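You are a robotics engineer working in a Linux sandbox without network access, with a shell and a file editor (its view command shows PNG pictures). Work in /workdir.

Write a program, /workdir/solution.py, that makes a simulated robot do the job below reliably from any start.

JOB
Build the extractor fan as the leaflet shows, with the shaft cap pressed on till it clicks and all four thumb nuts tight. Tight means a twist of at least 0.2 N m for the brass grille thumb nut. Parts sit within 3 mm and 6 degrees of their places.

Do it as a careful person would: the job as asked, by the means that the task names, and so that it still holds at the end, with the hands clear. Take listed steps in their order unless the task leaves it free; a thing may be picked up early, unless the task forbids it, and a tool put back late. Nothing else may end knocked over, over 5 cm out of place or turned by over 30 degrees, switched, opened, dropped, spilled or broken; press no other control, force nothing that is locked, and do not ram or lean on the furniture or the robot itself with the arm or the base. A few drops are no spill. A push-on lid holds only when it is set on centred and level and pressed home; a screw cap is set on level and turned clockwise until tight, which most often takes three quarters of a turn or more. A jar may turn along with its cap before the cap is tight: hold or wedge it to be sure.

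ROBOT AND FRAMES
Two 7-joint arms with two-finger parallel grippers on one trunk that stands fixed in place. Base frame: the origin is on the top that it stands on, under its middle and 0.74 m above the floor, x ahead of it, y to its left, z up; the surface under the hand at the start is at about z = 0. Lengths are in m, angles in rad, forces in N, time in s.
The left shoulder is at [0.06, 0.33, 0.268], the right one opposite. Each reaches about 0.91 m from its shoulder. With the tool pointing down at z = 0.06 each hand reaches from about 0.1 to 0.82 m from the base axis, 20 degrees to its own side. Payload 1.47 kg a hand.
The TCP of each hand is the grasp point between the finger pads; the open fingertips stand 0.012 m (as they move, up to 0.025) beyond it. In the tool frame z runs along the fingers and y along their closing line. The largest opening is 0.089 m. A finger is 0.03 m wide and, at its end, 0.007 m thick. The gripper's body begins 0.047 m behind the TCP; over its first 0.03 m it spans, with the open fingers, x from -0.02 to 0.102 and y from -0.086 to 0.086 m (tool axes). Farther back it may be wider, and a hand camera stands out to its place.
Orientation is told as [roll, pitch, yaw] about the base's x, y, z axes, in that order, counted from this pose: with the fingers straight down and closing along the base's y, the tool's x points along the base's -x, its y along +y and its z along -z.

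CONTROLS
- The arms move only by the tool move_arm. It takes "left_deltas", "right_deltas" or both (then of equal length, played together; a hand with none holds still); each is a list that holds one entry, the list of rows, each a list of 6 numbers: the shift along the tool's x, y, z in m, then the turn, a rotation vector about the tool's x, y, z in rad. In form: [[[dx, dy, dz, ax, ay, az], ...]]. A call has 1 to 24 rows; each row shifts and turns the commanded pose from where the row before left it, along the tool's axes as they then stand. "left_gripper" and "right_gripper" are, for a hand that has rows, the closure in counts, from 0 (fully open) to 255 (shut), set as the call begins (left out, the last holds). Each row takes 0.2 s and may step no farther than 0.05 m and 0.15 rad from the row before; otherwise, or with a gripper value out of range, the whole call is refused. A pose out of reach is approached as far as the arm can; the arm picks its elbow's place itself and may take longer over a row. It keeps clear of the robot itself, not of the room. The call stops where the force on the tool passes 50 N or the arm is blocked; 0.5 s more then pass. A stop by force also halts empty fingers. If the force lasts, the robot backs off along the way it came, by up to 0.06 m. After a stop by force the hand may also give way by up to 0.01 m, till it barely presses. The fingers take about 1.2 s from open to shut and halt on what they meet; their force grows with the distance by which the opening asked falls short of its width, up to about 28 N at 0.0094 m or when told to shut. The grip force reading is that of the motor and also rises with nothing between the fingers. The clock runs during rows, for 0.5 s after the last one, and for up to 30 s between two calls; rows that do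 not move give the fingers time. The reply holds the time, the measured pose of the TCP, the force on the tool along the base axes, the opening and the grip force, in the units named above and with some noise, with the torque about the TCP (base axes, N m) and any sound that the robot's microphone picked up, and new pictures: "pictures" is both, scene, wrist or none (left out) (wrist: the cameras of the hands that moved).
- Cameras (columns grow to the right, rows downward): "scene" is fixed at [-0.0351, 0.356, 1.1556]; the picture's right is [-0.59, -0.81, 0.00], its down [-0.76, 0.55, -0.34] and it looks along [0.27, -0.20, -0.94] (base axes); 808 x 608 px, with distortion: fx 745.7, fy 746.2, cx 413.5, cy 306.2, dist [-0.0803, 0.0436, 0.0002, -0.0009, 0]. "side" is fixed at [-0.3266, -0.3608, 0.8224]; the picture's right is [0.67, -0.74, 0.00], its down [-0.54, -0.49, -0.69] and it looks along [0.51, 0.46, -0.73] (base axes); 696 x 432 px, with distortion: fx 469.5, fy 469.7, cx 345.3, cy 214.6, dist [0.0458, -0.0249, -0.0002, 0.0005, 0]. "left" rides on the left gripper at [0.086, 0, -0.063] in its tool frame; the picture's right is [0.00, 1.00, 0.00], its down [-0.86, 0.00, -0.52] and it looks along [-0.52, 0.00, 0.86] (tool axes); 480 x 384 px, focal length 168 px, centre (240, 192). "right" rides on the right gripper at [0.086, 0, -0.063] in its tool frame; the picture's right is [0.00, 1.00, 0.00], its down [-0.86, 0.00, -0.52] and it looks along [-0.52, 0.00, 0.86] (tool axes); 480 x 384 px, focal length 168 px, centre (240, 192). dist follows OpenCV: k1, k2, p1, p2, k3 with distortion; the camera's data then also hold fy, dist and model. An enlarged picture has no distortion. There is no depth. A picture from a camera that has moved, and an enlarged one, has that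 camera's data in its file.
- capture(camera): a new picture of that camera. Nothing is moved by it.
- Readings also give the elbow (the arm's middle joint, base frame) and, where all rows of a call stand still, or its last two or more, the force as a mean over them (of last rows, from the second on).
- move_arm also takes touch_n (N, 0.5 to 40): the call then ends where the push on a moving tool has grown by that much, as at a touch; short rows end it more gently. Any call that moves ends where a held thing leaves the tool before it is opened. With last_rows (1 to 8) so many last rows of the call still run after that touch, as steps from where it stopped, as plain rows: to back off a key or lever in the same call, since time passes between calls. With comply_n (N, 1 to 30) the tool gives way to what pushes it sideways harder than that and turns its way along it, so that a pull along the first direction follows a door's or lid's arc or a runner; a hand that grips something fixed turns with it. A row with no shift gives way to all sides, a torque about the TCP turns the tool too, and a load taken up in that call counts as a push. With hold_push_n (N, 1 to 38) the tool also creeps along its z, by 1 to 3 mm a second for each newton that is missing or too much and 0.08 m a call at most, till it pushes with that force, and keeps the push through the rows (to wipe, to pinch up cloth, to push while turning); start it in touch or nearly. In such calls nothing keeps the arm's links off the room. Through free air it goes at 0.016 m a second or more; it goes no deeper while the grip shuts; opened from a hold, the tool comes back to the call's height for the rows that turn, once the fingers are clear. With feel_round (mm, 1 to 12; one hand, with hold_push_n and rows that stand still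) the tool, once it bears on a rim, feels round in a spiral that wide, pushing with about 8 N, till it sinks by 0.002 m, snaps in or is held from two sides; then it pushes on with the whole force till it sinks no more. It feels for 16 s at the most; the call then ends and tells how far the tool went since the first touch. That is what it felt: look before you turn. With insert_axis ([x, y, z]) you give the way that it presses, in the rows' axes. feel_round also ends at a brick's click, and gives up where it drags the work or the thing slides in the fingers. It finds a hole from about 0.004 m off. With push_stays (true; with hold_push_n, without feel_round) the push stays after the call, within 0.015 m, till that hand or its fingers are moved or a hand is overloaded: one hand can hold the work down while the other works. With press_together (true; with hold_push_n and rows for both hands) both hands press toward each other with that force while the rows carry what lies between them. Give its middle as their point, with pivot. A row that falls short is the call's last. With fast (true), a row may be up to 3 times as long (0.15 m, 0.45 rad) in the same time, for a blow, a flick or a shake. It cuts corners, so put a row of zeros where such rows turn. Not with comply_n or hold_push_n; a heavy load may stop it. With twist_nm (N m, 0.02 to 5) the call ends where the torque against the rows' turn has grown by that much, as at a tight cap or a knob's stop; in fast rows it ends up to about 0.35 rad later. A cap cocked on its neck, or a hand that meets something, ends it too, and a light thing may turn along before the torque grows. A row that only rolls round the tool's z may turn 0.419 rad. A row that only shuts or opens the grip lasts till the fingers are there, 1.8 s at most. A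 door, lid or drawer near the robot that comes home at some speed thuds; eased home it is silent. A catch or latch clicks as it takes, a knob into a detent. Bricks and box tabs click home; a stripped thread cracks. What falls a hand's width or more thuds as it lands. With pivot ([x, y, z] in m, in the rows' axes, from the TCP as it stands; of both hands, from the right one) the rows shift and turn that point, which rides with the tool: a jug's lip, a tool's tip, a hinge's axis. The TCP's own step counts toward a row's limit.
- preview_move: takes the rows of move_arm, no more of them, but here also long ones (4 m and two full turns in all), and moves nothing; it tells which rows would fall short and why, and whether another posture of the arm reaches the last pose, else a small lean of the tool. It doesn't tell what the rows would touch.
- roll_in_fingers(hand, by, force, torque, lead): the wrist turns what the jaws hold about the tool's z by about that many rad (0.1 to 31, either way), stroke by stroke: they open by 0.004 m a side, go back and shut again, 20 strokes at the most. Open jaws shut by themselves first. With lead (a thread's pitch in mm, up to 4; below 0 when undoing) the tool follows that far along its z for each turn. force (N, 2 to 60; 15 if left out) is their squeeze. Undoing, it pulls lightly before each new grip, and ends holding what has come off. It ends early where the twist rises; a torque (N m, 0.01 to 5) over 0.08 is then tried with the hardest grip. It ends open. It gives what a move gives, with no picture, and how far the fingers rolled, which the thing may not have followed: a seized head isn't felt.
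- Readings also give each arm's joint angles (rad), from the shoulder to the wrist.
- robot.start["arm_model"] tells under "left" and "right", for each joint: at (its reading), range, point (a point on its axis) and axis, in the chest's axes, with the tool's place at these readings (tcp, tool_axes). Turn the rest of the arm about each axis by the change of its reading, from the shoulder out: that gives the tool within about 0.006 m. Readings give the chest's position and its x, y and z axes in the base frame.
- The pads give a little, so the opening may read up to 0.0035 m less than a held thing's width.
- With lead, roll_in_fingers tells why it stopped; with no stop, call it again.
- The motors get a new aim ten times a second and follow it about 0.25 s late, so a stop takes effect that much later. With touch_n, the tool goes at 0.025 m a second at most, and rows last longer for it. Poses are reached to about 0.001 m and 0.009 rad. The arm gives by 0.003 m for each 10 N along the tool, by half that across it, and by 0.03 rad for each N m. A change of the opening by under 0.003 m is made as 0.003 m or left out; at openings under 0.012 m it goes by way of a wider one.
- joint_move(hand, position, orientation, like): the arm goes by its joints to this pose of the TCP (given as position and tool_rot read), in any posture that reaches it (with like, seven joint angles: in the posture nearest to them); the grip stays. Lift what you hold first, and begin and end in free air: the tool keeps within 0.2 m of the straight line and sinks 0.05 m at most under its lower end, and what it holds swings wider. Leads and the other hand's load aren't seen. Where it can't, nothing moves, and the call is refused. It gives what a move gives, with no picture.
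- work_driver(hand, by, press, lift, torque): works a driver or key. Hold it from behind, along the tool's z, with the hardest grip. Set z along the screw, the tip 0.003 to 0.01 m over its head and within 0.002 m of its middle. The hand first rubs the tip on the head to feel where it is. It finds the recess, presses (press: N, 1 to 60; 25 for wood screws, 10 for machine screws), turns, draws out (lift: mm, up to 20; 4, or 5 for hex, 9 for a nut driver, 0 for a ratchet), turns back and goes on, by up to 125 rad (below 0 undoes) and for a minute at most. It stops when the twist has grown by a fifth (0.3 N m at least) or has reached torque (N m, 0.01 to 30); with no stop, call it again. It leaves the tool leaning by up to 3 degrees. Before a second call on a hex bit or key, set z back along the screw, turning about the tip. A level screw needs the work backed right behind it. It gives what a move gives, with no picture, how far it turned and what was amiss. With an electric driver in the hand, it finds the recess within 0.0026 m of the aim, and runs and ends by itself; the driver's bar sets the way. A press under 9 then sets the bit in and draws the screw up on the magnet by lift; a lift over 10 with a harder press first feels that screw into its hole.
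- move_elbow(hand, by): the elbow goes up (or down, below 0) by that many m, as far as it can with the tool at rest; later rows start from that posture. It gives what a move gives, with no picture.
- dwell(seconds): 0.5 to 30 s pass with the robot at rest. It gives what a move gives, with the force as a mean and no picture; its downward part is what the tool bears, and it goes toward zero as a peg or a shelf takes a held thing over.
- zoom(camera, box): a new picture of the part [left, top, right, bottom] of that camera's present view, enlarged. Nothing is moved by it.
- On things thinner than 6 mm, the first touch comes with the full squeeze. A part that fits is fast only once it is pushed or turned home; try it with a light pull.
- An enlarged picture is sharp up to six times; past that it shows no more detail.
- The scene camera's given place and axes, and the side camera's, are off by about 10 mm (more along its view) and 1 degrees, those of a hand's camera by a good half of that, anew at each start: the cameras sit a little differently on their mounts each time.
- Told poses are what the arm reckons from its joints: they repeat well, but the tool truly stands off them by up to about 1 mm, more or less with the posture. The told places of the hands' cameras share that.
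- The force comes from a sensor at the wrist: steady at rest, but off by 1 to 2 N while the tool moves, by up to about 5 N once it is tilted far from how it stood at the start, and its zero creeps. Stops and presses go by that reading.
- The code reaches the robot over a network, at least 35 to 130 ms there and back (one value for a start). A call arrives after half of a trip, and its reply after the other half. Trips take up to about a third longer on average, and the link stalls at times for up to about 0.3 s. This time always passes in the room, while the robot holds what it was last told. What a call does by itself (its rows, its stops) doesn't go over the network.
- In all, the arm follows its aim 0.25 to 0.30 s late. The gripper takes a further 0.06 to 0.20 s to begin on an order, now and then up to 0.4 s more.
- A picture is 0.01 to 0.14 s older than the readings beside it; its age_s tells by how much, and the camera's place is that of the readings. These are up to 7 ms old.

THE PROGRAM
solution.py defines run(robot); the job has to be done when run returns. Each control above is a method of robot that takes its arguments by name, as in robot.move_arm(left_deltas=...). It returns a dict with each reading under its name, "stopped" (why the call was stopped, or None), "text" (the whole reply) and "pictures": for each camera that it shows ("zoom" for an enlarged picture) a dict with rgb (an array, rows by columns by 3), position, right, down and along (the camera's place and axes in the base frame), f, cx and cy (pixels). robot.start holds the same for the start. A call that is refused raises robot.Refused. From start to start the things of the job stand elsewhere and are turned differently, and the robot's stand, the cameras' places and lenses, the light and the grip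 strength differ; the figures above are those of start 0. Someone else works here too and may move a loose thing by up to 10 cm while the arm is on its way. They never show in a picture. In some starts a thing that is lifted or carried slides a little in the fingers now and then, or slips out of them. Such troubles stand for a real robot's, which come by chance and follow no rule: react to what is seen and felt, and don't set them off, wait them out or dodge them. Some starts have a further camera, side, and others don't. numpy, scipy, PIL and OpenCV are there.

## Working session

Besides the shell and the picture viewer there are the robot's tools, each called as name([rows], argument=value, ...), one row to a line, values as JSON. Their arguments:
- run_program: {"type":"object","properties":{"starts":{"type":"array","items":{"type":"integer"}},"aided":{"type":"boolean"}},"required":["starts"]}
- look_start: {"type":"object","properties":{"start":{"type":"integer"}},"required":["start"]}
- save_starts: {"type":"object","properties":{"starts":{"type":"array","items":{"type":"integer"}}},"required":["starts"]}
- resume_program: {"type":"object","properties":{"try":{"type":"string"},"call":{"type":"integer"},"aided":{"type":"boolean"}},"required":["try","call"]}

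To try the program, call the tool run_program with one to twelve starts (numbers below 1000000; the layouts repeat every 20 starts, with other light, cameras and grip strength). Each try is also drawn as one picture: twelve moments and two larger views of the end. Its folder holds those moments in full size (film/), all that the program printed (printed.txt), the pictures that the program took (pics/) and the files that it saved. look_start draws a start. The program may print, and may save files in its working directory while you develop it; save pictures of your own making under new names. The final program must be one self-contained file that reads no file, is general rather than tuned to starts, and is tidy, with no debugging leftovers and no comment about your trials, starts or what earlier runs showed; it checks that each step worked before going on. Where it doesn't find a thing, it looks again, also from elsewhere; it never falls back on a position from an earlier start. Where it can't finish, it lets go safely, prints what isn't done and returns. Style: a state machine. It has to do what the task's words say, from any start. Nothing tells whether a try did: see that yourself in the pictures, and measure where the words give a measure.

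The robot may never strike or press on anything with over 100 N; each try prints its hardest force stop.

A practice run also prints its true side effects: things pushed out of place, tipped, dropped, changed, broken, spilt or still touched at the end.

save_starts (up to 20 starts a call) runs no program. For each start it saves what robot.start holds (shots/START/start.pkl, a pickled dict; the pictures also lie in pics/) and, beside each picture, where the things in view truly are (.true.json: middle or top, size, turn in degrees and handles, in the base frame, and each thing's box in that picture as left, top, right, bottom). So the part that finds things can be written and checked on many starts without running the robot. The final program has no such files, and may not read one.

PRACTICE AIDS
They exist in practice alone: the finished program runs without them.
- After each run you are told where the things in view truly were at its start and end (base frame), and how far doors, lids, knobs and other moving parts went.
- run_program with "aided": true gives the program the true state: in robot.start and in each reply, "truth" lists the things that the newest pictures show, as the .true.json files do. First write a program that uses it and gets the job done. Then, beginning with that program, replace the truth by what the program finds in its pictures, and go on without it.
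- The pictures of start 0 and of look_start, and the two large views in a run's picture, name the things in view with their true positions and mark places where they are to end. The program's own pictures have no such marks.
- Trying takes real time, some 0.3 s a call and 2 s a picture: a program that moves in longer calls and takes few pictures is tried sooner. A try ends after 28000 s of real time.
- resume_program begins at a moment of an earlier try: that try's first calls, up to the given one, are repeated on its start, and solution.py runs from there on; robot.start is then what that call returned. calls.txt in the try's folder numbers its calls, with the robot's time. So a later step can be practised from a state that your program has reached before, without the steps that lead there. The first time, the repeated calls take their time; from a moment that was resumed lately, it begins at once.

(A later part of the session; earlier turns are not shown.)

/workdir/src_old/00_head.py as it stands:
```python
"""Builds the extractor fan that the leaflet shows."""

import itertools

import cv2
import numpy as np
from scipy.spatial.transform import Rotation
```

```bash
cd /workdir && cat dev/hook.py dev/drive.py && wc -l src/*.py
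```

```text
# ---- dev hook: records calls of chosen functions for offline replay, and logs to a file
import pickle, time, sys, io, traceback
np.set_printoptions(precision=4,suppress=True,linewidth=200)
_G=globals(); _T0=time.time(); _LOG=open('log.txt','w'); _REC=open('rec.pkl','wb')
def L(*a): print(f'{time.time()-_T0:5.0f}',*a,file=_LOG,flush=True)
class _P(pickle.Pickler):
    def persistent_id(s,o):
        if isinstance(o,(Shape,Kind)):
            for k,v in _G.items():
                if v is o: return ('g',k)
                if isinstance(v,Kind) and v.shape is o: return ('s',k)
        if isinstance(o,View):
            d={k:v for k,v in o.__dict__.items() if k not in('rgb','tone')}
            d['gains']=(cv2.GaussianBlur(o.rgb.astype('f4'),(0,0),0.8).sum((0,1))/o.tone.sum((0,1)))**-1
            return ('v',cv2.imencode('.jpg',o.rgb,[cv2.IMWRITE_JPEG_QUALITY,97,cv2.IMWRITE_JPEG_SAMPLING_FACTOR,cv2.IMWRITE_JPEG_SAMPLING_FACTOR_444])[1],d)
        if isinstance(o,tuple) and hasattr(o,'_fields'): return ('n',type(o).__name__,tuple(o))
        if isinstance(o,(Shape,Thing,Pose,Cylinder,Box,Dome,Mouth,Balls)):
            return ('o',type(o).__name__,{k:v for k,v in o.__dict__.items() if not(k=='points' and isinstance(o,Thing))})
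def rec(*o): _P(_REC).dump(o); _REC.flush()
def short(o):
    if isinstance(o,Thing): return f'{o.kind.name if o.kind else "thing"}{o.pose.p.round(4)} t{o.pose.tilt:.2f} y{o.pose.yaw:.2f}'
    if isinstance(o,Fit): return f'{short(o.thing)} s{o.score:.2f}'
    if isinstance(o,Kind): return o.name
    if isinstance(o,Arm): return o.hand
    if isinstance(o,Pose): return f'P{o.p.round(4)}'
    if isinstance(o,View): return 'v'
    if isinstance(o,(list,tuple)) and len(o)<5: return '('+', '.join(map(short,o))+')'
    if isinstance(o,(float,np.floating)): return f'{o:.4f}'
    return str(o)[:60].replace('\n',' ')
def spy(owner,name,keep=False):
    f=_G[name] if owner is None else getattr(owner,name)
    def g(*a,**k):
        r=f(*a,**k); b=a if owner is None or owner is Arm else a[1:]
        L(' ',name,*map(short,b),'->',short(r))
        if keep: rec(name,b,r)
        return r
    _G.__setitem__(name,g) if owner is None else setattr(owner,name,g)
spy(None,'fit_held',True); spy(None,'recognise',True)
for _n in ('see_on_fan','refit'): spy(Scout,_n)
for _n in ('push','touch','roll','twist'): spy(Arm,_n)
_TRUTH=[[]]; _NOW=[0]; _N=[0]
_NAMES={'flap':'flap','motor':'motor','impeller':'impeller','grille':'fan grille','grommet':'grommet','sleeve':'sleeve','cap':'cap','nut':'nut'}
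def vs(t):
    T=[x for x in _TRUTH[0] if _NAMES[t.kind.name] in x['name']]
    if not T: return 'no truth'
    x=min(T,key=lambda x:norm(t.middle-x['centre']))
    return f"err{((t.middle-x['centre'])*1000).round(1)} tilt {np.degrees(t.pose.tilt):.0f}/{x['tilt']}"
class _Robot:
    def __init__(s,r): s.r=r; s.start=r.start; s.Refused=r.Refused
    def __getattr__(s,n):
        f=getattr(s.r,n)
        def g(**k):
            _N[0]+=1
            try: r=f(**k)
            except s.Refused as e: L('    REFUSED',n,str(e)[:200],{a:b for a,b in k.items() if 'deltas' not in a}); raise
            _NOW[0]=r.get('time',_NOW[0])
            if r.get('pictures') and 'truth' in r: _TRUTH[0]=r['truth']
            if n in('move_arm','joint_move'):
                h=k.get('hand') or ('left' if 'left_deltas' in k else 'right')
                extra=[l[:110] for l in r['text'].split('\n') if not l.startswith(('left_','right_','chest','time'))]
                L(f'    #{_N[0]} {_NOW[0]}',n[:2],h[0],r[h+'_position'],r[h+'_tool_rot'],'F',r[h+'_wrist_force'],'T',r[h+'_torque'][2],'w',r[h+'_width'],'q',np.round(r[h+'_joint angles'],1).tolist() if n[0]=='j' else '',*extra)
            return r
        return g
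_fe=fit_edges; _KEEP=[None]
def fit_edges(views,guess,free,reach):
    r=_fe(views,guess,free,reach); who=sys._getframe(1).f_code.co_name
    if who=='<genexpr>': who=sys._getframe(2).f_code.co_name
    if who in('grip','locate_fan','see_on_fan'):
        L('  fit',who,short(r),'moved',((r.thing.middle-guess.middle)*1000).round(1),vs(r.thing) if guess.kind else ''); rec(who,(views,guess,free,reach),r)
    return r
class Job(Job):
    def sees_load(self,arm):
        old=arm.load.pose; r=super().sees_load(arm); new=arm.load.pose
        L('  in hand',bool(r),((new.p-old.p)*1000).round(1),np.degrees(turn_of(new.R@old.R.T)).round(1),vs(arm.held)); return r
def _wrap(n):
    f=getattr(Job,n)
    def g(self):
        L(f'== {n} {self.kind and self.kind.name} t={_NOW[0]} call={_N[0]}')
        try: r=f(self)
        except Exception as e: L('!! ',repr(e)); raise
        if n in('find','approach') and self.pick:
            p=self.pick; L('  pick',p.arm.hand,short(p.thing),'pitch',round(angle(p.load.pose.axis,-Z),2),'pinch',(p.load.pose.out(Z*p.thing.kind.pinch)*1000).round(1),p.direct)
        if n=='next_part': rec('state',self.bench.frame,self.bench.loose,self.bench.fitted,self.bench.fixtures[5:],[(a.mount,a.gains) for a in self.arms])
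        return r
    setattr(Job,n,g)
for _s in State:
    if _s is not State.DONE: _wrap(_s.name.lower())
_print=print
def print(*a): L('PRINT',*a); _print(f'[{_NOW[0]:.0f}]',*[str(x)[:110] for x in a])
def run(robot):
    try: Job(_Robot(robot)).run()
    except Exception: L(traceback.format_exc()); _print(traceback.format_exc()[-700:])
    _print('real',round(time.time()-_T0),'sim',_NOW[0])
   21 src/00_head.py
  297 src/10_geometry.py
  117 src/20_parts.py
  193 src/30_vision.py
  164 src/35_find.py
  314 src/40_arm.py
  226 src/45_cell.py
  123 src/47_scout.py
  252 src/48_plan.py
  370 src/50_job.py
 2077 total
```

```bash
cd /workdir && cat src/50_job.py
```

```text
# ---------------------------------------------------------------- the job

State = enum.Enum("State", "SET_UP NEXT_PART FIND APPROACH GRIP SET_DOWN FIT CHECK PRESS SCREW "
                           "RECOVER WITHDRAW DONE")

PRESS_FORCE = 41
TIGHT = 0.29
STEPS_PER_PART = 90
SETBACKS_PER_PART = 7


class Job(Planner):
    """The state machine. Each state is a method of that name, which gives the next state."""

    def __init__(self, robot):
        super().__init__(robot)
        self.kind = None            # the kind of part whose turn it is
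        self.arm = self.arms[0]     # the arm that works on it
        self.pick = None            # how it, or a part in its way, is to be taken
        self.placed = None          # the part, once it is on the fan
        self.fastened = False       # whether it is pressed home or tight
        self.to_turn = 0.0          # how far a nut is still expected to run freely
        self.last_seen = None
        self.steps = self.setbacks = 0

    def run(self):
        state = State.SET_UP
        while state is not State.DONE:
            self.steps += 1
            if self.steps > STEPS_PER_PART:
                state = State.WITHDRAW
            try:
                state = getattr(self, state.name.lower())()
            except (Setback, self.robot.Refused) as trouble:
                print(f"{state.name}: {trouble}")
                self.setbacks += 1
                if state is State.WITHDRAW:
                    state = State.DONE
                else:
                    state = State.RECOVER if self.setbacks <= SETBACKS_PER_PART else State.WITHDRAW
        left = [f"{kind.name} x{self.bench.unfitted(kind)}" for kind in LEAFLET_ORDER
                if self.bench.unfitted(kind)]
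        print("Not fitted: " + ", ".join(left) if left else "The fan is built.")

    # ---- states

    def set_up(self):
        bench = self.bench
        self.locate_frame()
        for arm in self.arms:
            self.calibrate(arm)
        self.last_seen = bench.frame.p
        self.search(lambda: all(map(bench.all_found, LEAFLET_ORDER)), self.last_seen)
        bench.fixtures += [Thing(PEG, sleeve.pose) for sleeve in bench.lying(SLEEVE)
                           if sleeve.pose.tilt < 0.1]
        return State.NEXT_PART

    def next_part(self):
        self.kind = next(filter(self.bench.unfitted, LEAFLET_ORDER), None)
        self.placed, self.fastened, self.failed = None, False, []
        self.steps = self.setbacks = 0
        return State.FIND if self.kind else State.WITHDRAW

    def find(self):
        bench, kind = self.bench, self.kind
        self.search(lambda: bench.all_found(kind), self.last_seen, kind, 3)
        if not self.search(lambda: bench.lying(kind), self.last_seen, kind, 30):
            raise Setback(f"no {kind.name} is to be seen")
        parts = bench.lying(kind)
        for part in parts:
            if self.miss(part) is not None:
                return self.judge(part)
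        self.arm, self.pick = self.active, None
        pick = self.set_out(self.picks(parts)) or self.set_out(self.picks(bench.neighbours(parts), True))
        if not pick:
            for part in parts:
                bench.forget(part)
            raise Setback(f"there is no way to take the {kind.name}")
        self.pick = pick
        return State.APPROACH

    def approach(self):
        def there(plan):
            return (plan.arm is arm and norm(plan.tools[0].p - here.p) < 0.025
                    and here.turn_to(plan.tools[0]) < 0.35)

        arm, thing = self.pick.arm, self.pick.thing
        self.arm, self.last_seen, here = arm, thing.middle, arm.tool
        self.scan(arm)
        thing = thing in self.bench.loose and self.refit(arm, thing)
        self.pick = thing and self.set_out(self.picks([thing], thing.kind is not self.kind), there)
        if not self.pick:
            return State.FIND
        return State.GRIP if there(self.pick) else State.APPROACH

    def grip(self):
        arm, (hover, planned, lifted), _, _, thing, load, direct = self.pick
        kind = thing.kind
        self.failed.append(planned)
        arm.move(hover)
        arm.move(backed(planned, 0.025), touch_n=5)
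        fit = fit_edges([self.close_up(arm, thing)], thing,
                        leeway((0.0015, 0.0015, 0.0005), (0.015, 0.015, 0.03)), 0.002)
        if fit.score < kind.score - 0.12:
            arm.move(hover)
            return State.APPROACH
        tool = fit.thing.pose @ thing.pose.inv() @ planned
        if arm.touch(tool) > 0.0025:
            raise Setback(f"the fingers met something on their way to the {kind.name}")
        if arm.stopped:
            arm.nudge(Z * 0.001)
        arm.grip(kind.squeeze)
        if abs(arm.opening - kind.width) > 0.004:
            raise Setback(f"the fingers did not close on the {kind.name}")
        self.bench.forget(thing)
        arm.load = load.at(load.pose.shifted(arm.tool.into(tool.p) * (1, 0, 1)))
        arm.move(arm.tool.shifted(lifted.p - planned.p))
        self.look_in_hand()
        self.failed.pop()
        return State.FIT if direct else State.SET_DOWN

    def set_down(self):
        arm = self.arm
        plan = self.set_out(self.set_downs(arm, arm.load))
        if not plan:
            raise Setback(f"there is no way to put the {arm.load.kind.name} down")
        down = plan.tools[1]
        arm.move(down.shifted(Z * 0.03))
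        arm.touch(down, 3)
        part = arm.held
        self.let_go(plan.opening)
        self.bench.note(part)
        self.last_seen = part.middle
        return State.FIND

    def fit(self):
        arm, kind = self.arm, self.kind
        plan = self.set_out(self.fittings(arm, arm.load))
        if not plan:
            return State.SET_DOWN
        self.look_in_hand()
        survey = self.survey(arm)
        self.locate_fan([survey])
        snaps = arm.snaps
        for attempt in range(3):
            if not self.well_held():
                break
            arm.move(self.aim(CARRY if attempt == 0 else kind.entry + 0.015))
            if attempt == 0 and kind.entry + 0.03 < CARRY:
                arm.move(self.aim(kind.entry + 0.015))
            self.locate_fan([survey, self.look_in_hand()])
            arm.move(self.aim(kind.entry + 0.008))
            if self.insert():
                self.placed, self.fastened = arm.held, arm.snaps > snaps
                self.to_turn = 2 * np.pi * NUT.short / LEAD
                self.let_go(plan.opening)
                return State.CHECK
            print(f"FIT: the {kind.name} did not go on")
            arm.move(arm.tool.shifted(Z * 0.015))
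        arm.rise(CLEAR)
        return State.SET_DOWN

    def check(self):
        bench, kind = self.bench, self.kind
        spin = (bench.frame.inv() @ self.placed.pose).yaw
        heights = [0] if self.fastened or kind is GROMMET else np.arange(0, kind.short + 0.005, 0.006)
        arm, used = self.active, []
        for _ in range(3):
            guesses = [kind.at(bench.frame @ upright(bench.seat(kind) + Z * z, spin)) for z in heights]
            point = guesses[-1].middle
            if used or norm(flat(arm.tool.p - point)) > 0.05:
                arm = self.visit(point, 0.13, used)
            if not arm:
                break
            used.append(arm.tool)
            part = self.see_on_fan(arm, guesses)
            if part:
                return self.judge(part)
        if self.fastened:
            return self.judge(kind.at(bench.frame @ upright(bench.seat(kind), spin)))
        self.placed, self.last_seen = None, bench.frame.p
        raise Setback(f"the {kind.name} is not in its place")

    def press(self):
        part, kind = self.placed, self.kind
        height = part.shape.points[:, 2].max()
        plan = self.come_over(part.pose.p + Z * height, 0.011 if kind is IMPELLER else 0.0)
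        arm, top, snaps = self.arm, plan.tools[1], plan.arm.snaps
        home = self.bench.frame.p[2] + kind.seat + height + fingertip(plan.opening)
        arm.move(top.shifted(Z * 0.012))
        arm.touch(Pose(flat(top.p) + Z * (home - 0.002), top.R), 3)
        reached = arm.push(home - 0.004, PRESS_FORCE)
        self.fastened = arm.snaps > snaps or abs(reached - home) < 0.002
        arm.rise(CLEAR)
        arm.grip(0.04)
        return State.CHECK

    def screw(self):
        nut = self.placed
        level = self.bench.frame.p[2] + NUT.seat + 0.0055
        plan = self.come_over(flat(nut.pose.p) + Z * level, NUT_OPENING)
        arm, place = self.arm, plan.tools[1].p
        if arm.touch(plan.tools[1]) > 0.002:
            raise Setback("the fingers met something on their way to the nut")
        for stroke in range(45):
            back = len(self.sweep(arm, arm.posture, -1, nut)) * ROLL_STEP
            arm.roll(-max(back - 0.2 * (stroke % 3), 0), NUT_OPENING, place)
            if arm.stopped and LOST not in arm.stopped:
                raise Setback(f"the {arm.hand} hand was stopped: {arm.stopped}")
            if self.turn_nut(len(self.sweep(arm, arm.posture, 1, nut)) * ROLL_STEP, place):
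                self.fastened = True
                break
            if self.to_turn < -25:
                break
        self.let_go(NUT_OPENING)
        if not self.fastened:
            raise Setback("the nut does not get tight")
        return State.CHECK

    def recover(self):
        arm = self.arm if self.arm.load else self.active
        lost, self.last_seen = LOST in arm.stopped, arm.tool.p
        if arm.load and arm.opening > arm.load.kind.width / 2:
            seen = self.sees_load(arm)
            if seen or not lost:
                arm.rise(max(CLEAR, arm.tool.p[2] + MAT_TOP + CARRY - arm.held.foot))
                return State.FIT if seen and self.pick.direct and lost else State.SET_DOWN
        self.arm = arm
        self.let_go(min(max(arm.opening + 0.008, 0.03), FULL_OPENING))
        if not self.kind:
            return State.SET_UP
        return State.CHECK if self.placed else State.FIND

    def withdraw(self):
        arm = self.arm
        if arm.load:
            try:
                self.set_down()
            except (Setback, self.robot.Refused):
                arm.touch(arm.tool.shifted(-Z * arm.held.foot), 3)
                self.let_go(arm.opening + 0.012)
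        for arm in (self.active, self.other(self.active)):
            arm.rise(CLEAR + 0.03)
            if least_gap(arm.bulk(), self.bench.fan(), 0.15) < 0.15:
                self.park(arm, self.bench.fan())
        return State.DONE

    # ---- steps that the states share

    def come_over(self, point, opening):
        """Brings a hand over the placed part, ready to lower its fingertips to a point."""
        plan = self.set_out(self.descents(self.placed, point, opening))
        if not plan:
            raise Setback(f"there is no way to get at the {self.kind.name}")
        self.arm = plan.arm
        return plan

    def let_go(self, opening):
        self.arm.grip(opening)
        self.arm.load = None
        self.arm.rise(CLEAR)

    def sees_load(self, arm):
        """Updates how a part sits in the fingers; gives the view, or None if it does not show."""
        view = self.close_up(arm, arm.held)
        fit = fit_held(view, arm.held, arm.tool)
        if fit:
            arm.load = fit.thing.at(arm.tool.inv() @ fit.thing.pose)
            view.covers.append(fit.thing)
        return fit and view

    def look_in_hand(self):
        view = self.sees_load(self.arm)
        if not view:
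            raise Setback(f"the {self.arm.load.kind.name} does not show between the fingers")
        return view

    def well_held(self):
        """Whether the held part still sits straight and deep enough in the fingers to be fitted."""
        load, kind = self.arm.load, self.kind
        x, _, z = load.pose.out(Z * kind.pinch)
        return (angle(load.pose.axis, -Z) < STRAIGHT + 0.15 and abs(x) < 0.015
                and -0.003 < fingertip(kind.width) - z < kind.pinch + 0.003)

    def aim(self, height):
        """The tool's pose, near its present one, that holds the part upright over its seat."""
        held, sides = self.bench.frame.inv() @ self.arm.held.pose, self.kind.sides
        spin = held.turned(tipping(held.axis, Z)).yaw
        if sides:
            spin -= wrap(spin, 2 * np.pi / sides)
        return self.over_seat(self.arm.load, spin, height)

    def insert(self):
        """Lowers the held part to where it is let go; tells whether it has gone on."""
        arm, kind = self.arm, self.kind
        end = kind.seat + kind.short - 0.001
        self.lower(max(kind.entry - 0.008, end))
        self.look_in_hand()
        if self.bench.frame.into(arm.held.pose.p)[2] > kind.entry - 0.003:
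            return False
        if kind.entry - 0.012 > end:
            self.lower(end)
        return True

    def lower(self, height):
        """Lowers the held part to a height above the frame, pushing on where it catches."""
        arm = self.arm
        floor = arm.tool.p[2] + height - self.bench.frame.into(arm.held.pose.p)[2]
        for _ in range(4):
            if arm.touch(Pose(flat(arm.tool.p) + Z * floor, arm.tool.R)) < 0.002:
                break
            touched = arm.tool.p[2]
            reached = arm.push(max(floor, touched - 0.008), 17 if self.kind in PRESS_FITS else 10)
            if reached > touched - 0.007:
                break

    def turn_nut(self, stroke, place):
        """Grips the nut and turns it by up to a stroke; tells whether it is tight."""
        arm, zero = self.arm, self.arm.torque[2]
        arm.stopped = ""
        for step, most in ((0.41, self.to_turn - 4), (0.15, 3.3)):
            by = min(stroke, most)
            if by > 0.1 and not arm.stopped:
                sunk = (place[2] - arm.tool.p[2]) + by * LEAD / (2 * np.pi)
                rolled = arm.roll(by, 0.0, place - Z * sunk, step, twist_nm=0.1)
                stroke, self.to_turn = stroke - rolled, self.to_turn - rolled
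                if abs(arm.opening - NUT.width) > 0.004:
                    raise Setback("the fingers did not close on the nut")
        if not arm.stopped:
            return False
        zero = (zero + np.mean([arm.twist(0) for _ in range(0)] or [zero])) / 2
        peak = 0.0
        for count in range(min(int(stroke / 0.07), 14)):
            torque = arm.twist(0.07) - zero
            if torque > TIGHT - 0.03 and (torque + arm.twist(0) + arm.twist(0) - 2 * zero) / 3 > TIGHT:
                return True
            peak = max(peak, torque)
            if torque < peak - 0.1 or count > 3 and peak < 0.1:
                break
        return False

    def miss(self, part):
        """How far above its seat a part is, if it is otherwise in place; else None."""
        kind, pose = part.kind, self.bench.frame.inv() @ part.pose
        off = pose.p - self.bench.seat(kind)
        spin = wrap(pose.yaw, 2 * np.pi / kind.sides) if kind.sides else 0
        highest = kind.entry - kind.seat if kind in (*PRESS_FITS, NUT) else 0.003
        fits = norm(off[:2]) < 0.003 and max(pose.tilt, abs(spin)) < 0.1 and -0.004 < off[2] < highest
        return off[2] if fits else None

    def judge(self, part):
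        """Decides what a part on the fan still needs, and books it if it needs nothing."""
        bench, kind, high = self.bench, part.kind, self.miss(part)
        bench.note(part)
        if high is None:
            self.placed, self.fastened = None, False
            print(f"CHECK: the {kind.name} sits askew")
            return State.FIND
        self.placed = part
        if kind in (*PRESS_FITS, NUT) and (not self.fastened or high > 0.003):
            self.fastened = False
            return State.SCREW if kind is NUT else State.PRESS
        bench.forget(part)
        pose = bench.frame.inv() @ part.pose
        bench.fitted.append(part.at(upright(flat(pose.p) + Z * kind.seat, pose.yaw)))
        return State.NEXT_PART


def run(robot):
    Job(robot).run()
```

```bash
cd /workdir && cat src/00_head.py src/10_geometry.py src/20_parts.py
```

```text
"""Builds the extractor fan that the leaflet shows.

The hand cameras are calibrated on the fan's frame, the bench is searched for the parts, and a
state machine (class Job) then picks, fits and checks them one by one in the leaflet's order.
Lengths are in m, angles in rad, forces in N. A part's origin is the middle of its underside.
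"""

import copy
import enum
import functools
import heapq
import itertools
from collections import namedtuple
from dataclasses import dataclass

import cv2
import numpy as np
from numpy.lib.stride_tricks import sliding_window_view
from scipy.optimize import least_squares
from scipy.spatial.distance import cdist
from scipy.spatial.transform import Rotation
# ---------------------------------------------------------------- geometry

X, Y, Z = np.eye(3)
TOOL_DOWN = np.diag([-1.0, 1.0, -1.0])
norm = np.linalg.norm


def vec(*v):
    return np.array(v, float)


def unit(v):
    return v / np.maximum(norm(v, axis=-1, keepdims=True), 1e-12)


def flat(v):
    return v * (1, 1, 0)


def heading(a):
    return vec(np.cos(a), np.sin(a), 0)


def angle(a, b):
    return float(np.arccos(np.clip(unit(a) @ unit(b), -1, 1)))


def wrap(a, period=2 * np.pi):
    return (a + period / 2) % period - period / 2


def around(count):
    return np.arange(count) * 2 * np.pi / count


def turn(v):
    """The rotation matrix of a rotation vector."""
    return cv2.Rodrigues(np.asarray(v, float))[0]


def turn_of(R):
    """The rotation vector of a rotation matrix."""
    return Rotation.from_matrix(R).as_rotvec()


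def tipping(a, b):
    """The rotation vector of the shortest turn from direction a to direction b."""
    axis = np.cross(a, b)
    if norm(axis) < 1e-9:
        axis = np.cross(a, X if abs(a[0]) < 0.9 else Y)
    return unit(axis) * angle(a, b)


class Pose:
    """A place p and axes R (columns)."""

    def __init__(self, p=(0, 0, 0), R=np.eye(3)):
        self.p, self.R = np.array(p, float), np.array(R, float)

    def __matmul__(self, other):
        return Pose(self.out(other.p), self.R @ other.R)

    def inv(self):
        return Pose(-self.p @ self.R, self.R.T)

    def out(self, points):
        return np.asarray(points, float) @ self.R.T + self.p

    def into(self, points):
        return (np.asarray(points, float) - self.p) @ self.R

    def shifted(self, d):
        return Pose(self.p + d, self.R)

    def turned(self, v, about=None):
        about = self.p if about is None else about
        return Pose(about + turn(v) @ (self.p - about), turn(v) @ self.R)

    def towards(self, other, share):
        step = turn_of(other.R @ self.R.T)
        return Pose(self.p + share * (other.p - self.p), turn(share * step) @ self.R)

    def turn_to(self, other):
        return float(norm(turn_of(self.R.T @ other.R)))

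    @property
    def axis(self):
        return self.R[:, 2]

    @property
    def yaw(self):
        return float(np.arctan2(self.R[1, 0], self.R[0, 0]))

    @property
    def tilt(self):
        return angle(self.axis, Z)


def upright(p, yaw=0.0):
    return Pose(p, turn(Z * yaw))


def pointing_down(yaw, pitch=0.0):
    """Tool axes with the fingers down; a positive pitch lifts the camera's side."""
    return turn(Z * yaw) @ turn(Y * pitch) @ TOOL_DOWN


# ---------------------------------------------------------------- solids
# Each solid gives its edges as seen from an eye (rows of point and tangent), tells which
# points it hides from that eye, and gives the distance of points from it.

def ring(centre, r, step, u=X, v=Y):
    a = around(int(np.clip(2 * np.pi * r / step, 12, 160)))[:, None]
    return np.hstack([centre + r * (np.cos(a) * u + np.sin(a) * v), np.cos(a) * v - np.sin(a) * u])


def line(a, b, step):
    n = int(min(norm(b - a) / step, 60))
    t = ((np.arange(n) + 0.5) / max(n, 1))[:, None]
    return np.hstack([a + t * (b - a), np.tile(unit(b - a), (n, 1))])


def crossing(o, d, r):
    """The range of t over which o + t d lies within r of the origin; empty if it never does."""
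    a = (d ** 2).sum(-1) + 1e-15
    b = (d * o).sum(-1) / a
    half = np.sqrt(np.maximum(b * b - ((o ** 2).sum(-1) - r ** 2) / a, 0))
    return np.maximum(-b - half, 0), np.minimum(half - b, 1)


def beyond(excess):
    """The signed distance from a solid, given how far a point lies past each of its bounds."""
    return norm(np.maximum(excess, 0), axis=-1) + np.minimum(excess.max(-1), 0)


class Cylinder:
    def __init__(self, diameter, z0, z1, at=(0, 0), rims=(True, True)):
        self.r, self.ends, self.rims = diameter / 2, vec(z0, z1), list(rims)
        self.c = vec(at[0], at[1], 0)
        self.points = np.vstack([ring(self.c + Z * z, self.r, 0.004)[:, :3] for z in self.ends])

    def edges(self, eye, step):
        found = [ring(self.c + Z * z, self.r, step) for z in self.ends[self.rims]]
        d = flat(eye - self.c)
        for sign in (-1, 1) if norm(d) > 1.05 * self.r else ():
            a = np.arctan2(d[1], d[0]) + sign * np.arccos(self.r / norm(d))
            foot = self.c + self.r * heading(a)
            found.append(line(foot + Z * self.ends[0], foot + Z * self.ends[1], step))
        return found

    def hides(self, eye, points, grow):
        o, d = eye - self.c, points - eye
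        first, last = crossing(o[:2], d[:, :2], self.r + grow)
        t = (self.ends + (-grow, grow) - o[2])[:, None] / (d[:, 2] + 1e-15)
        return np.maximum(first, t.min(0)) < np.minimum(last, t.max(0))

    def distance(self, points):
        radial = norm((points - self.c)[:, :2], axis=1) - self.r
        axial = np.maximum(self.ends[0] - points[:, 2], points[:, 2] - self.ends[1])
        return beyond(np.stack([radial, axial], 1))


class Box:
    def __init__(self, low, high, frame=Pose()):
        self.ends, self.frame = np.sort([low, high], axis=0), frame
        corners = frame.out(list(itertools.product(*self.ends.T)))
        self.lines = [(corners[i], corners[i | bit]) for i in range(8) for bit in (1, 2, 4)
                      if not i & bit]
        self.points = np.vstack([corners] + [e[:, :3] for e in self.edges(None, 0.006)])

    def edges(self, eye, step):
        return [line(a, b, step) for a, b in self.lines]

    def hides(self, eye, points, grow):
        d = (points - eye) @ self.frame.R + 1e-15
        t = (self.ends + [[-grow], [grow]] - self.frame.into(eye))[:, None] / d
        return np.maximum(t.min(0).max(1), 0) < np.minimum(t.max(0).min(1), 1)

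    def distance(self, points):
        local = self.frame.into(points)
        return beyond(np.maximum(self.ends[0] - local, local - self.ends[1]))


class Dome:
    """A flattened ball on the part's axis."""

    def __init__(self, diameter, z, rise):
        self.c, self.size = Z * z, vec(diameter / 2, diameter / 2, rise)
        self.points = vec(self.c + Z * rise)

    def edges(self, eye, step):
        o = (eye - self.c) / self.size
        axes = turn(tipping(Z, o)).T
        rim = ring(o / (o @ o), np.sqrt(1 - 1 / (o @ o)), step / self.size[0], axes[0], axes[1])
        return [np.hstack([self.c + rim[:, :3] * self.size, unit(rim[:, 3:] * self.size)])]

    def hides(self, eye, points, grow):
        size = self.size + grow
        return np.less(*crossing((eye - self.c) / size, (points - eye) / size, 1))

    def distance(self, points):
        d = points - self.c
        return norm(d, axis=1) * (1 - 1 / (norm(d / self.size, axis=1) + 1e-9))


class Mouth:
    """The rim of a hole: an edge that hides nothing."""

    def __init__(self, diameter, z, at=(0, 0)):
        self.c, self.r = vec(at[0], at[1], z), diameter / 2
        self.points = np.zeros((0, 3))

    def edges(self, eye, step):
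        return [ring(self.c, self.r, step)]

    def hides(self, eye, points, grow):
        return np.zeros(len(points), bool)

    def distance(self, points):
        return np.ones(len(points))


class Balls:
    def __init__(self, centres, radii):
        self.centres, self.radii = centres, radii
        self.points = np.vstack([centres + radii[:, None] * d for d in (X, Y, Z, -X, -Y, -Z)])

    def hides(self, eye, points, grow):
        o = (eye - self.centres)[:, None]
        return np.less(*crossing(o, points - eye, self.radii[:, None] + grow)).any(0)

    def distance(self, points):
        return (cdist(points, self.centres) - self.radii).min(1)


class Shape:
    """Solids that form one rigid body."""

    def __init__(self, *solids):
        self.solids = solids
        self.points = np.vstack([s.points for s in solids])
        self.centre = (self.points.min(0) + self.points.max(0)) / 2
        self.radius = norm(self.points - self.centre, axis=1).max()

    def edges(self, eye, step):
        return np.vstack([e for s in self.solids for e in s.edges(eye, step)])

    def hides(self, eye, points, grow=0.0):
        return np.any([s.hides(eye, points, grow) for s in self.solids], axis=0)

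    def distance(self, points):
        return np.min([s.distance(points) for s in self.solids], axis=0)


class Thing:
    """A shape at a pose; kind is set if it is one of the fan's parts."""

    def __init__(self, shape, pose=Pose(), kind=None):
        self.shape, self.pose, self.kind = shape, pose, kind
        self.middle = pose.out(shape.centre)

    def at(self, pose):
        return Thing(self.shape, pose, self.kind)

    def points(self):
        return self.pose.out(self.shape.points)

    @property
    def foot(self):
        return self.points[:, 2].min()

    def hides(self, eye, points, grow=0.0):
        """Which of the points it hides from the eye."""
        hidden = np.less(*crossing(eye - self.middle, points - eye, self.shape.radius + grow))
        if hidden.any():
            into = self.pose.into
            hidden[hidden] = self.shape.hides(into(eye), into(points[hidden]), grow)
        return hidden

    def room(self, points, radii=0.0, enough=0.03):
        """The distance to the nearest of some points or balls, or enough if it is more."""
        radii = np.broadcast_to(radii, len(points))
        near = norm(points - self.middle, axis=1) < self.shape.radius + radii + enough
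        if not near.any():
            return enough
        return min(enough, (self.shape.distance(self.pose.into(points[near])) - radii[near]).min())

    def gap(self, other, enough=0.03):
        """The distance to another thing, or enough if it is more."""
        if norm(self.middle - other.middle) > self.shape.radius + other.shape.radius + enough:
            return enough
        return min(self.room(other.points, 0, enough), other.room(self.points, 0, enough))


def least_gap(things, others, enough=0.03):
    return min((a.gap(b, enough) for a in things for b in others), default=enough)
# ---------------------------------------------------------------- the fan and the bench

STUDS = [vec(a, b, 0) * 0.058 for a, b in ((1, 1), (-1, -1), (-1, 1), (1, -1))]
MAT_TOP = 0.009
PLATE_TOP = 0.036       # this and all heights of the build count from the frame's underside
STUD_TIP = 0.142
SHAFT_TIP = 0.111
LEAD = 0.001            # of the studs' thread


@dataclass(eq=False)
class Kind:
    """One sort of part: its shape (main body first), its look, how it is held, where it goes."""

    name: str
    shape: Shape
    colour: str
    blot: float             # radius of its patch of colour
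    score: float            # the share of its outline that a picture must bear out
    leans: tuple            # the leans in which it may be found lying
    width: float            # across the fingers
    tips: float             # height of the fingertips on the part, in a straight grip
    pinch: float            # height of the middle of what the pads bear on
    seat: float             # its height in the finished fan
    entry: float            # its height where it first meets what it slips on to
    short: float = 0.0      # how far above its seat it is let go
    sides: int = 0          # the ways in which it can be gripped and fitted; 0 if it is round
    repeats: int = 0        # how often its look repeats in a turn; 0 if it is round
    count: int = 1
    squeeze: float = 0.0    # the opening that holds it; 0 is the full grip
    settles: float = 0.15   # the lean from which it falls back upright
    either_end: bool = False

    def at(self, pose):
        return Thing(self.shape, pose, self)

    def attitudes(self):
        """The ways in which it may lie, closely enough spaced for a fit to start from."""
        step = np.clip(0.007 / self.shape.radius, 0.12, 0.4)
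        yaws = around(1 + int(2 * np.pi / self.repeats / step)) / self.repeats if self.repeats else [0]
        return [turn(lean * heading(towards)) @ turn(Z * yaw) for lean in self.leans
                for towards in around(1 + int(2 * np.pi * np.sin(lean) / step)) for yaw in yaws]


def spoke(a):
    return Pose(R=turn(Z * a))


def blade(a):
    return Box((0.011, -0.0103, -0.0005), (0.047, 0.0103, 0.0005),
               Pose(Z * 0.007, turn(Z * (a - np.pi / 2)) @ turn(X * 0.387)))


FRAME = Shape(
    Box((-0.075, -0.075, PLATE_TOP - 0.004), (0.075, 0.075, PLATE_TOP)), Mouth(0.102, PLATE_TOP),
    *[Cylinder(0.006, PLATE_TOP, STUD_TIP - 0.0012, s, (False, False)) for s in STUDS],
    *[Mouth(0.0036, STUD_TIP, s) for s in STUDS])
FRAME_BULK = Shape(
    *[Box((0.051, -0.075, 0), (0.075, 0.075, PLATE_TOP), spoke(a)) for a in around(4)],
    *[Box((0.051, -0.02, 0), (0.07, 0.02, PLATE_TOP), spoke(a + np.pi / 4)) for a in around(4)],
    *[Box((0.07, -0.03, 0), (0.095, 0.03, 0.02), spoke(a)) for a in around(4)],
    *[Cylinder(0.006, PLATE_TOP, STUD_TIP, s) for s in STUDS])

ANY_LEAN = (0, 0.4, 0.8, 1.2, np.pi / 2, 2.2, np.pi)
FLAP = Kind(
    "flap", Shape(Cylinder(0.098, 0, 0.003), Box((-0.0058, -0.0166, 0.003), (0.0058, 0.0166, 0.0202))),
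    "red", blot=0.045, score=0.66, leans=(0,), width=0.012, tips=0.006, pinch=0.014, seat=0.010,
    entry=PLATE_TOP, sides=2, repeats=2)
GROMMET = Kind(
    "grommet", Shape(Cylinder(0.016, 0, 0.012), Mouth(0.007, 0), Mouth(0.007, 0.012)),
    "black", blot=0.008, score=0.78, leans=ANY_LEAN[:5], width=0.016, tips=0.0025, pinch=0.006, seat=PLATE_TOP,
    entry=STUD_TIP, short=0.045, count=4, squeeze=0.0148, settles=0.45, either_end=True)
MOTOR = Kind(
    "motor", Shape(
        Cylinder(0.044, 0, 0.0366), Cylinder(0.038, 0.0366, 0.042, rims=(False, True)),
        Cylinder(0.006, 0.042, 0.0738, rims=(False, False)), Mouth(0.0036, 0.075),
        *[Box((0.02, -0.0048, 0.012), (0.075, 0.0048, 0.016), spoke(a + np.pi / 4)) for a in around(4)],
        *[Cylinder(0.0172, 0.012, 0.016, s) for s in STUDS], *[Mouth(0.0087, 0.016, s) for s in STUDS]),
    "blue", blot=0.022, score=0.62, leans=(0, 0.22), width=0.044, tips=0.019, pinch=0.029, seat=PLATE_TOP,
    entry=STUD_TIP - 0.012, sides=4, repeats=4)
IMPELLER = Kind(
    "impeller", Shape(Cylinder(0.026, 0, 0.0262), Mouth(0.0078, 0), Mouth(0.0078, 0.0262),
                      *[blade(a) for a in around(7)]),
    "yellow", blot=0.038, score=0.7, leans=(0, np.pi), width=0.026, tips=0.016, pinch=0.021, seat=0.078,
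    entry=SHAFT_TIP, short=0.024, repeats=7)
CAP = Kind(
    "cap", Shape(Cylinder(0.018, 0, 0.012), Dome(0.018, 0.012, 0.003), Mouth(0.007, 0)),
    "green", blot=0.009, score=0.74, leans=ANY_LEAN, width=0.018, tips=0.004, pinch=0.007, seat=0.105,
    entry=SHAFT_TIP, settles=0.4)
SLEEVE = Kind(
    "sleeve", Shape(Cylinder(0.013, 0, 0.072), Mouth(0.007, 0), Mouth(0.007, 0.072)),
    "cream", blot=0.007, score=0.78, leans=(0, np.pi / 2), width=0.013, tips=0.047, pinch=0.058, seat=0.052,
    entry=STUD_TIP, count=4, settles=0.0, either_end=True)
GRILLE = Kind(
    "grille", Shape(Box((-0.075, -0.075, 0), (0.075, 0.075, 0.005)),
                    Box((-0.0168, -0.0168, 0.005), (0.0168, 0.0168, 0.0195)),
                    *[Mouth(0.0078, 0.005, s) for s in STUDS]),
    "white", blot=0.07, score=0.68, leans=(0,), width=0.034, tips=0.007, pinch=0.013, seat=0.124,
    entry=STUD_TIP, sides=4, repeats=4)
NUT = Kind(
    "nut", Shape(Cylinder(0.0254, 0.004, 0.014), Cylinder(0.014, 0, 0.004),
                 Mouth(0.007, 0), Mouth(0.0079, 0.014)),
    "yellow", blot=0.012, score=0.75, leans=ANY_LEAN, width=0.025, tips=0.004, pinch=0.009, seat=0.129,
    entry=STUD_TIP, short=0.006, count=4, settles=0.35)
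LEAFLET_ORDER = (FLAP, GROMMET, MOTOR, IMPELLER, CAP, SLEEVE, GRILLE, NUT)
PRESS_FITS = (IMPELLER, CAP)
PEG = Shape(Cylinder(0.007, 0, 0.025))      # a sleeve stands on one

# The bench's fixtures, counted from the point of its top under the frame.
MAT = Box((-0.135, -0.39, -0.02), (0.195, 0.39, MAT_TOP))
TOP = Box((-0.405, -0.68, -0.04), (0.405, 0.68, 0))
WALLS = (Box((0.405, -1, -0.1), (0.7, 1, 1.5)), Box((-0.8, 0.695, -0.1), (0.5, 1, 1.5)),
         Box((-0.8, -1, -0.1), (0.5, -0.695, 1.5)))
LEAFLET = Box((0, -0.215, 0), (0.1, 0.215, 0.3), Pose(X * 0.21, turn(Y * 0.5)))
MAST = Shape(Cylinder(0.095, 0, 0.08), Box((-0.11, -0.028, 0.07), (0.065, 0.028, 0.115)),
             Box((-0.02, -0.02, 0), (0.02, 0.02, 1.0), Pose((-0.012, 0, 0.11), turn(Y * -0.25))))
```

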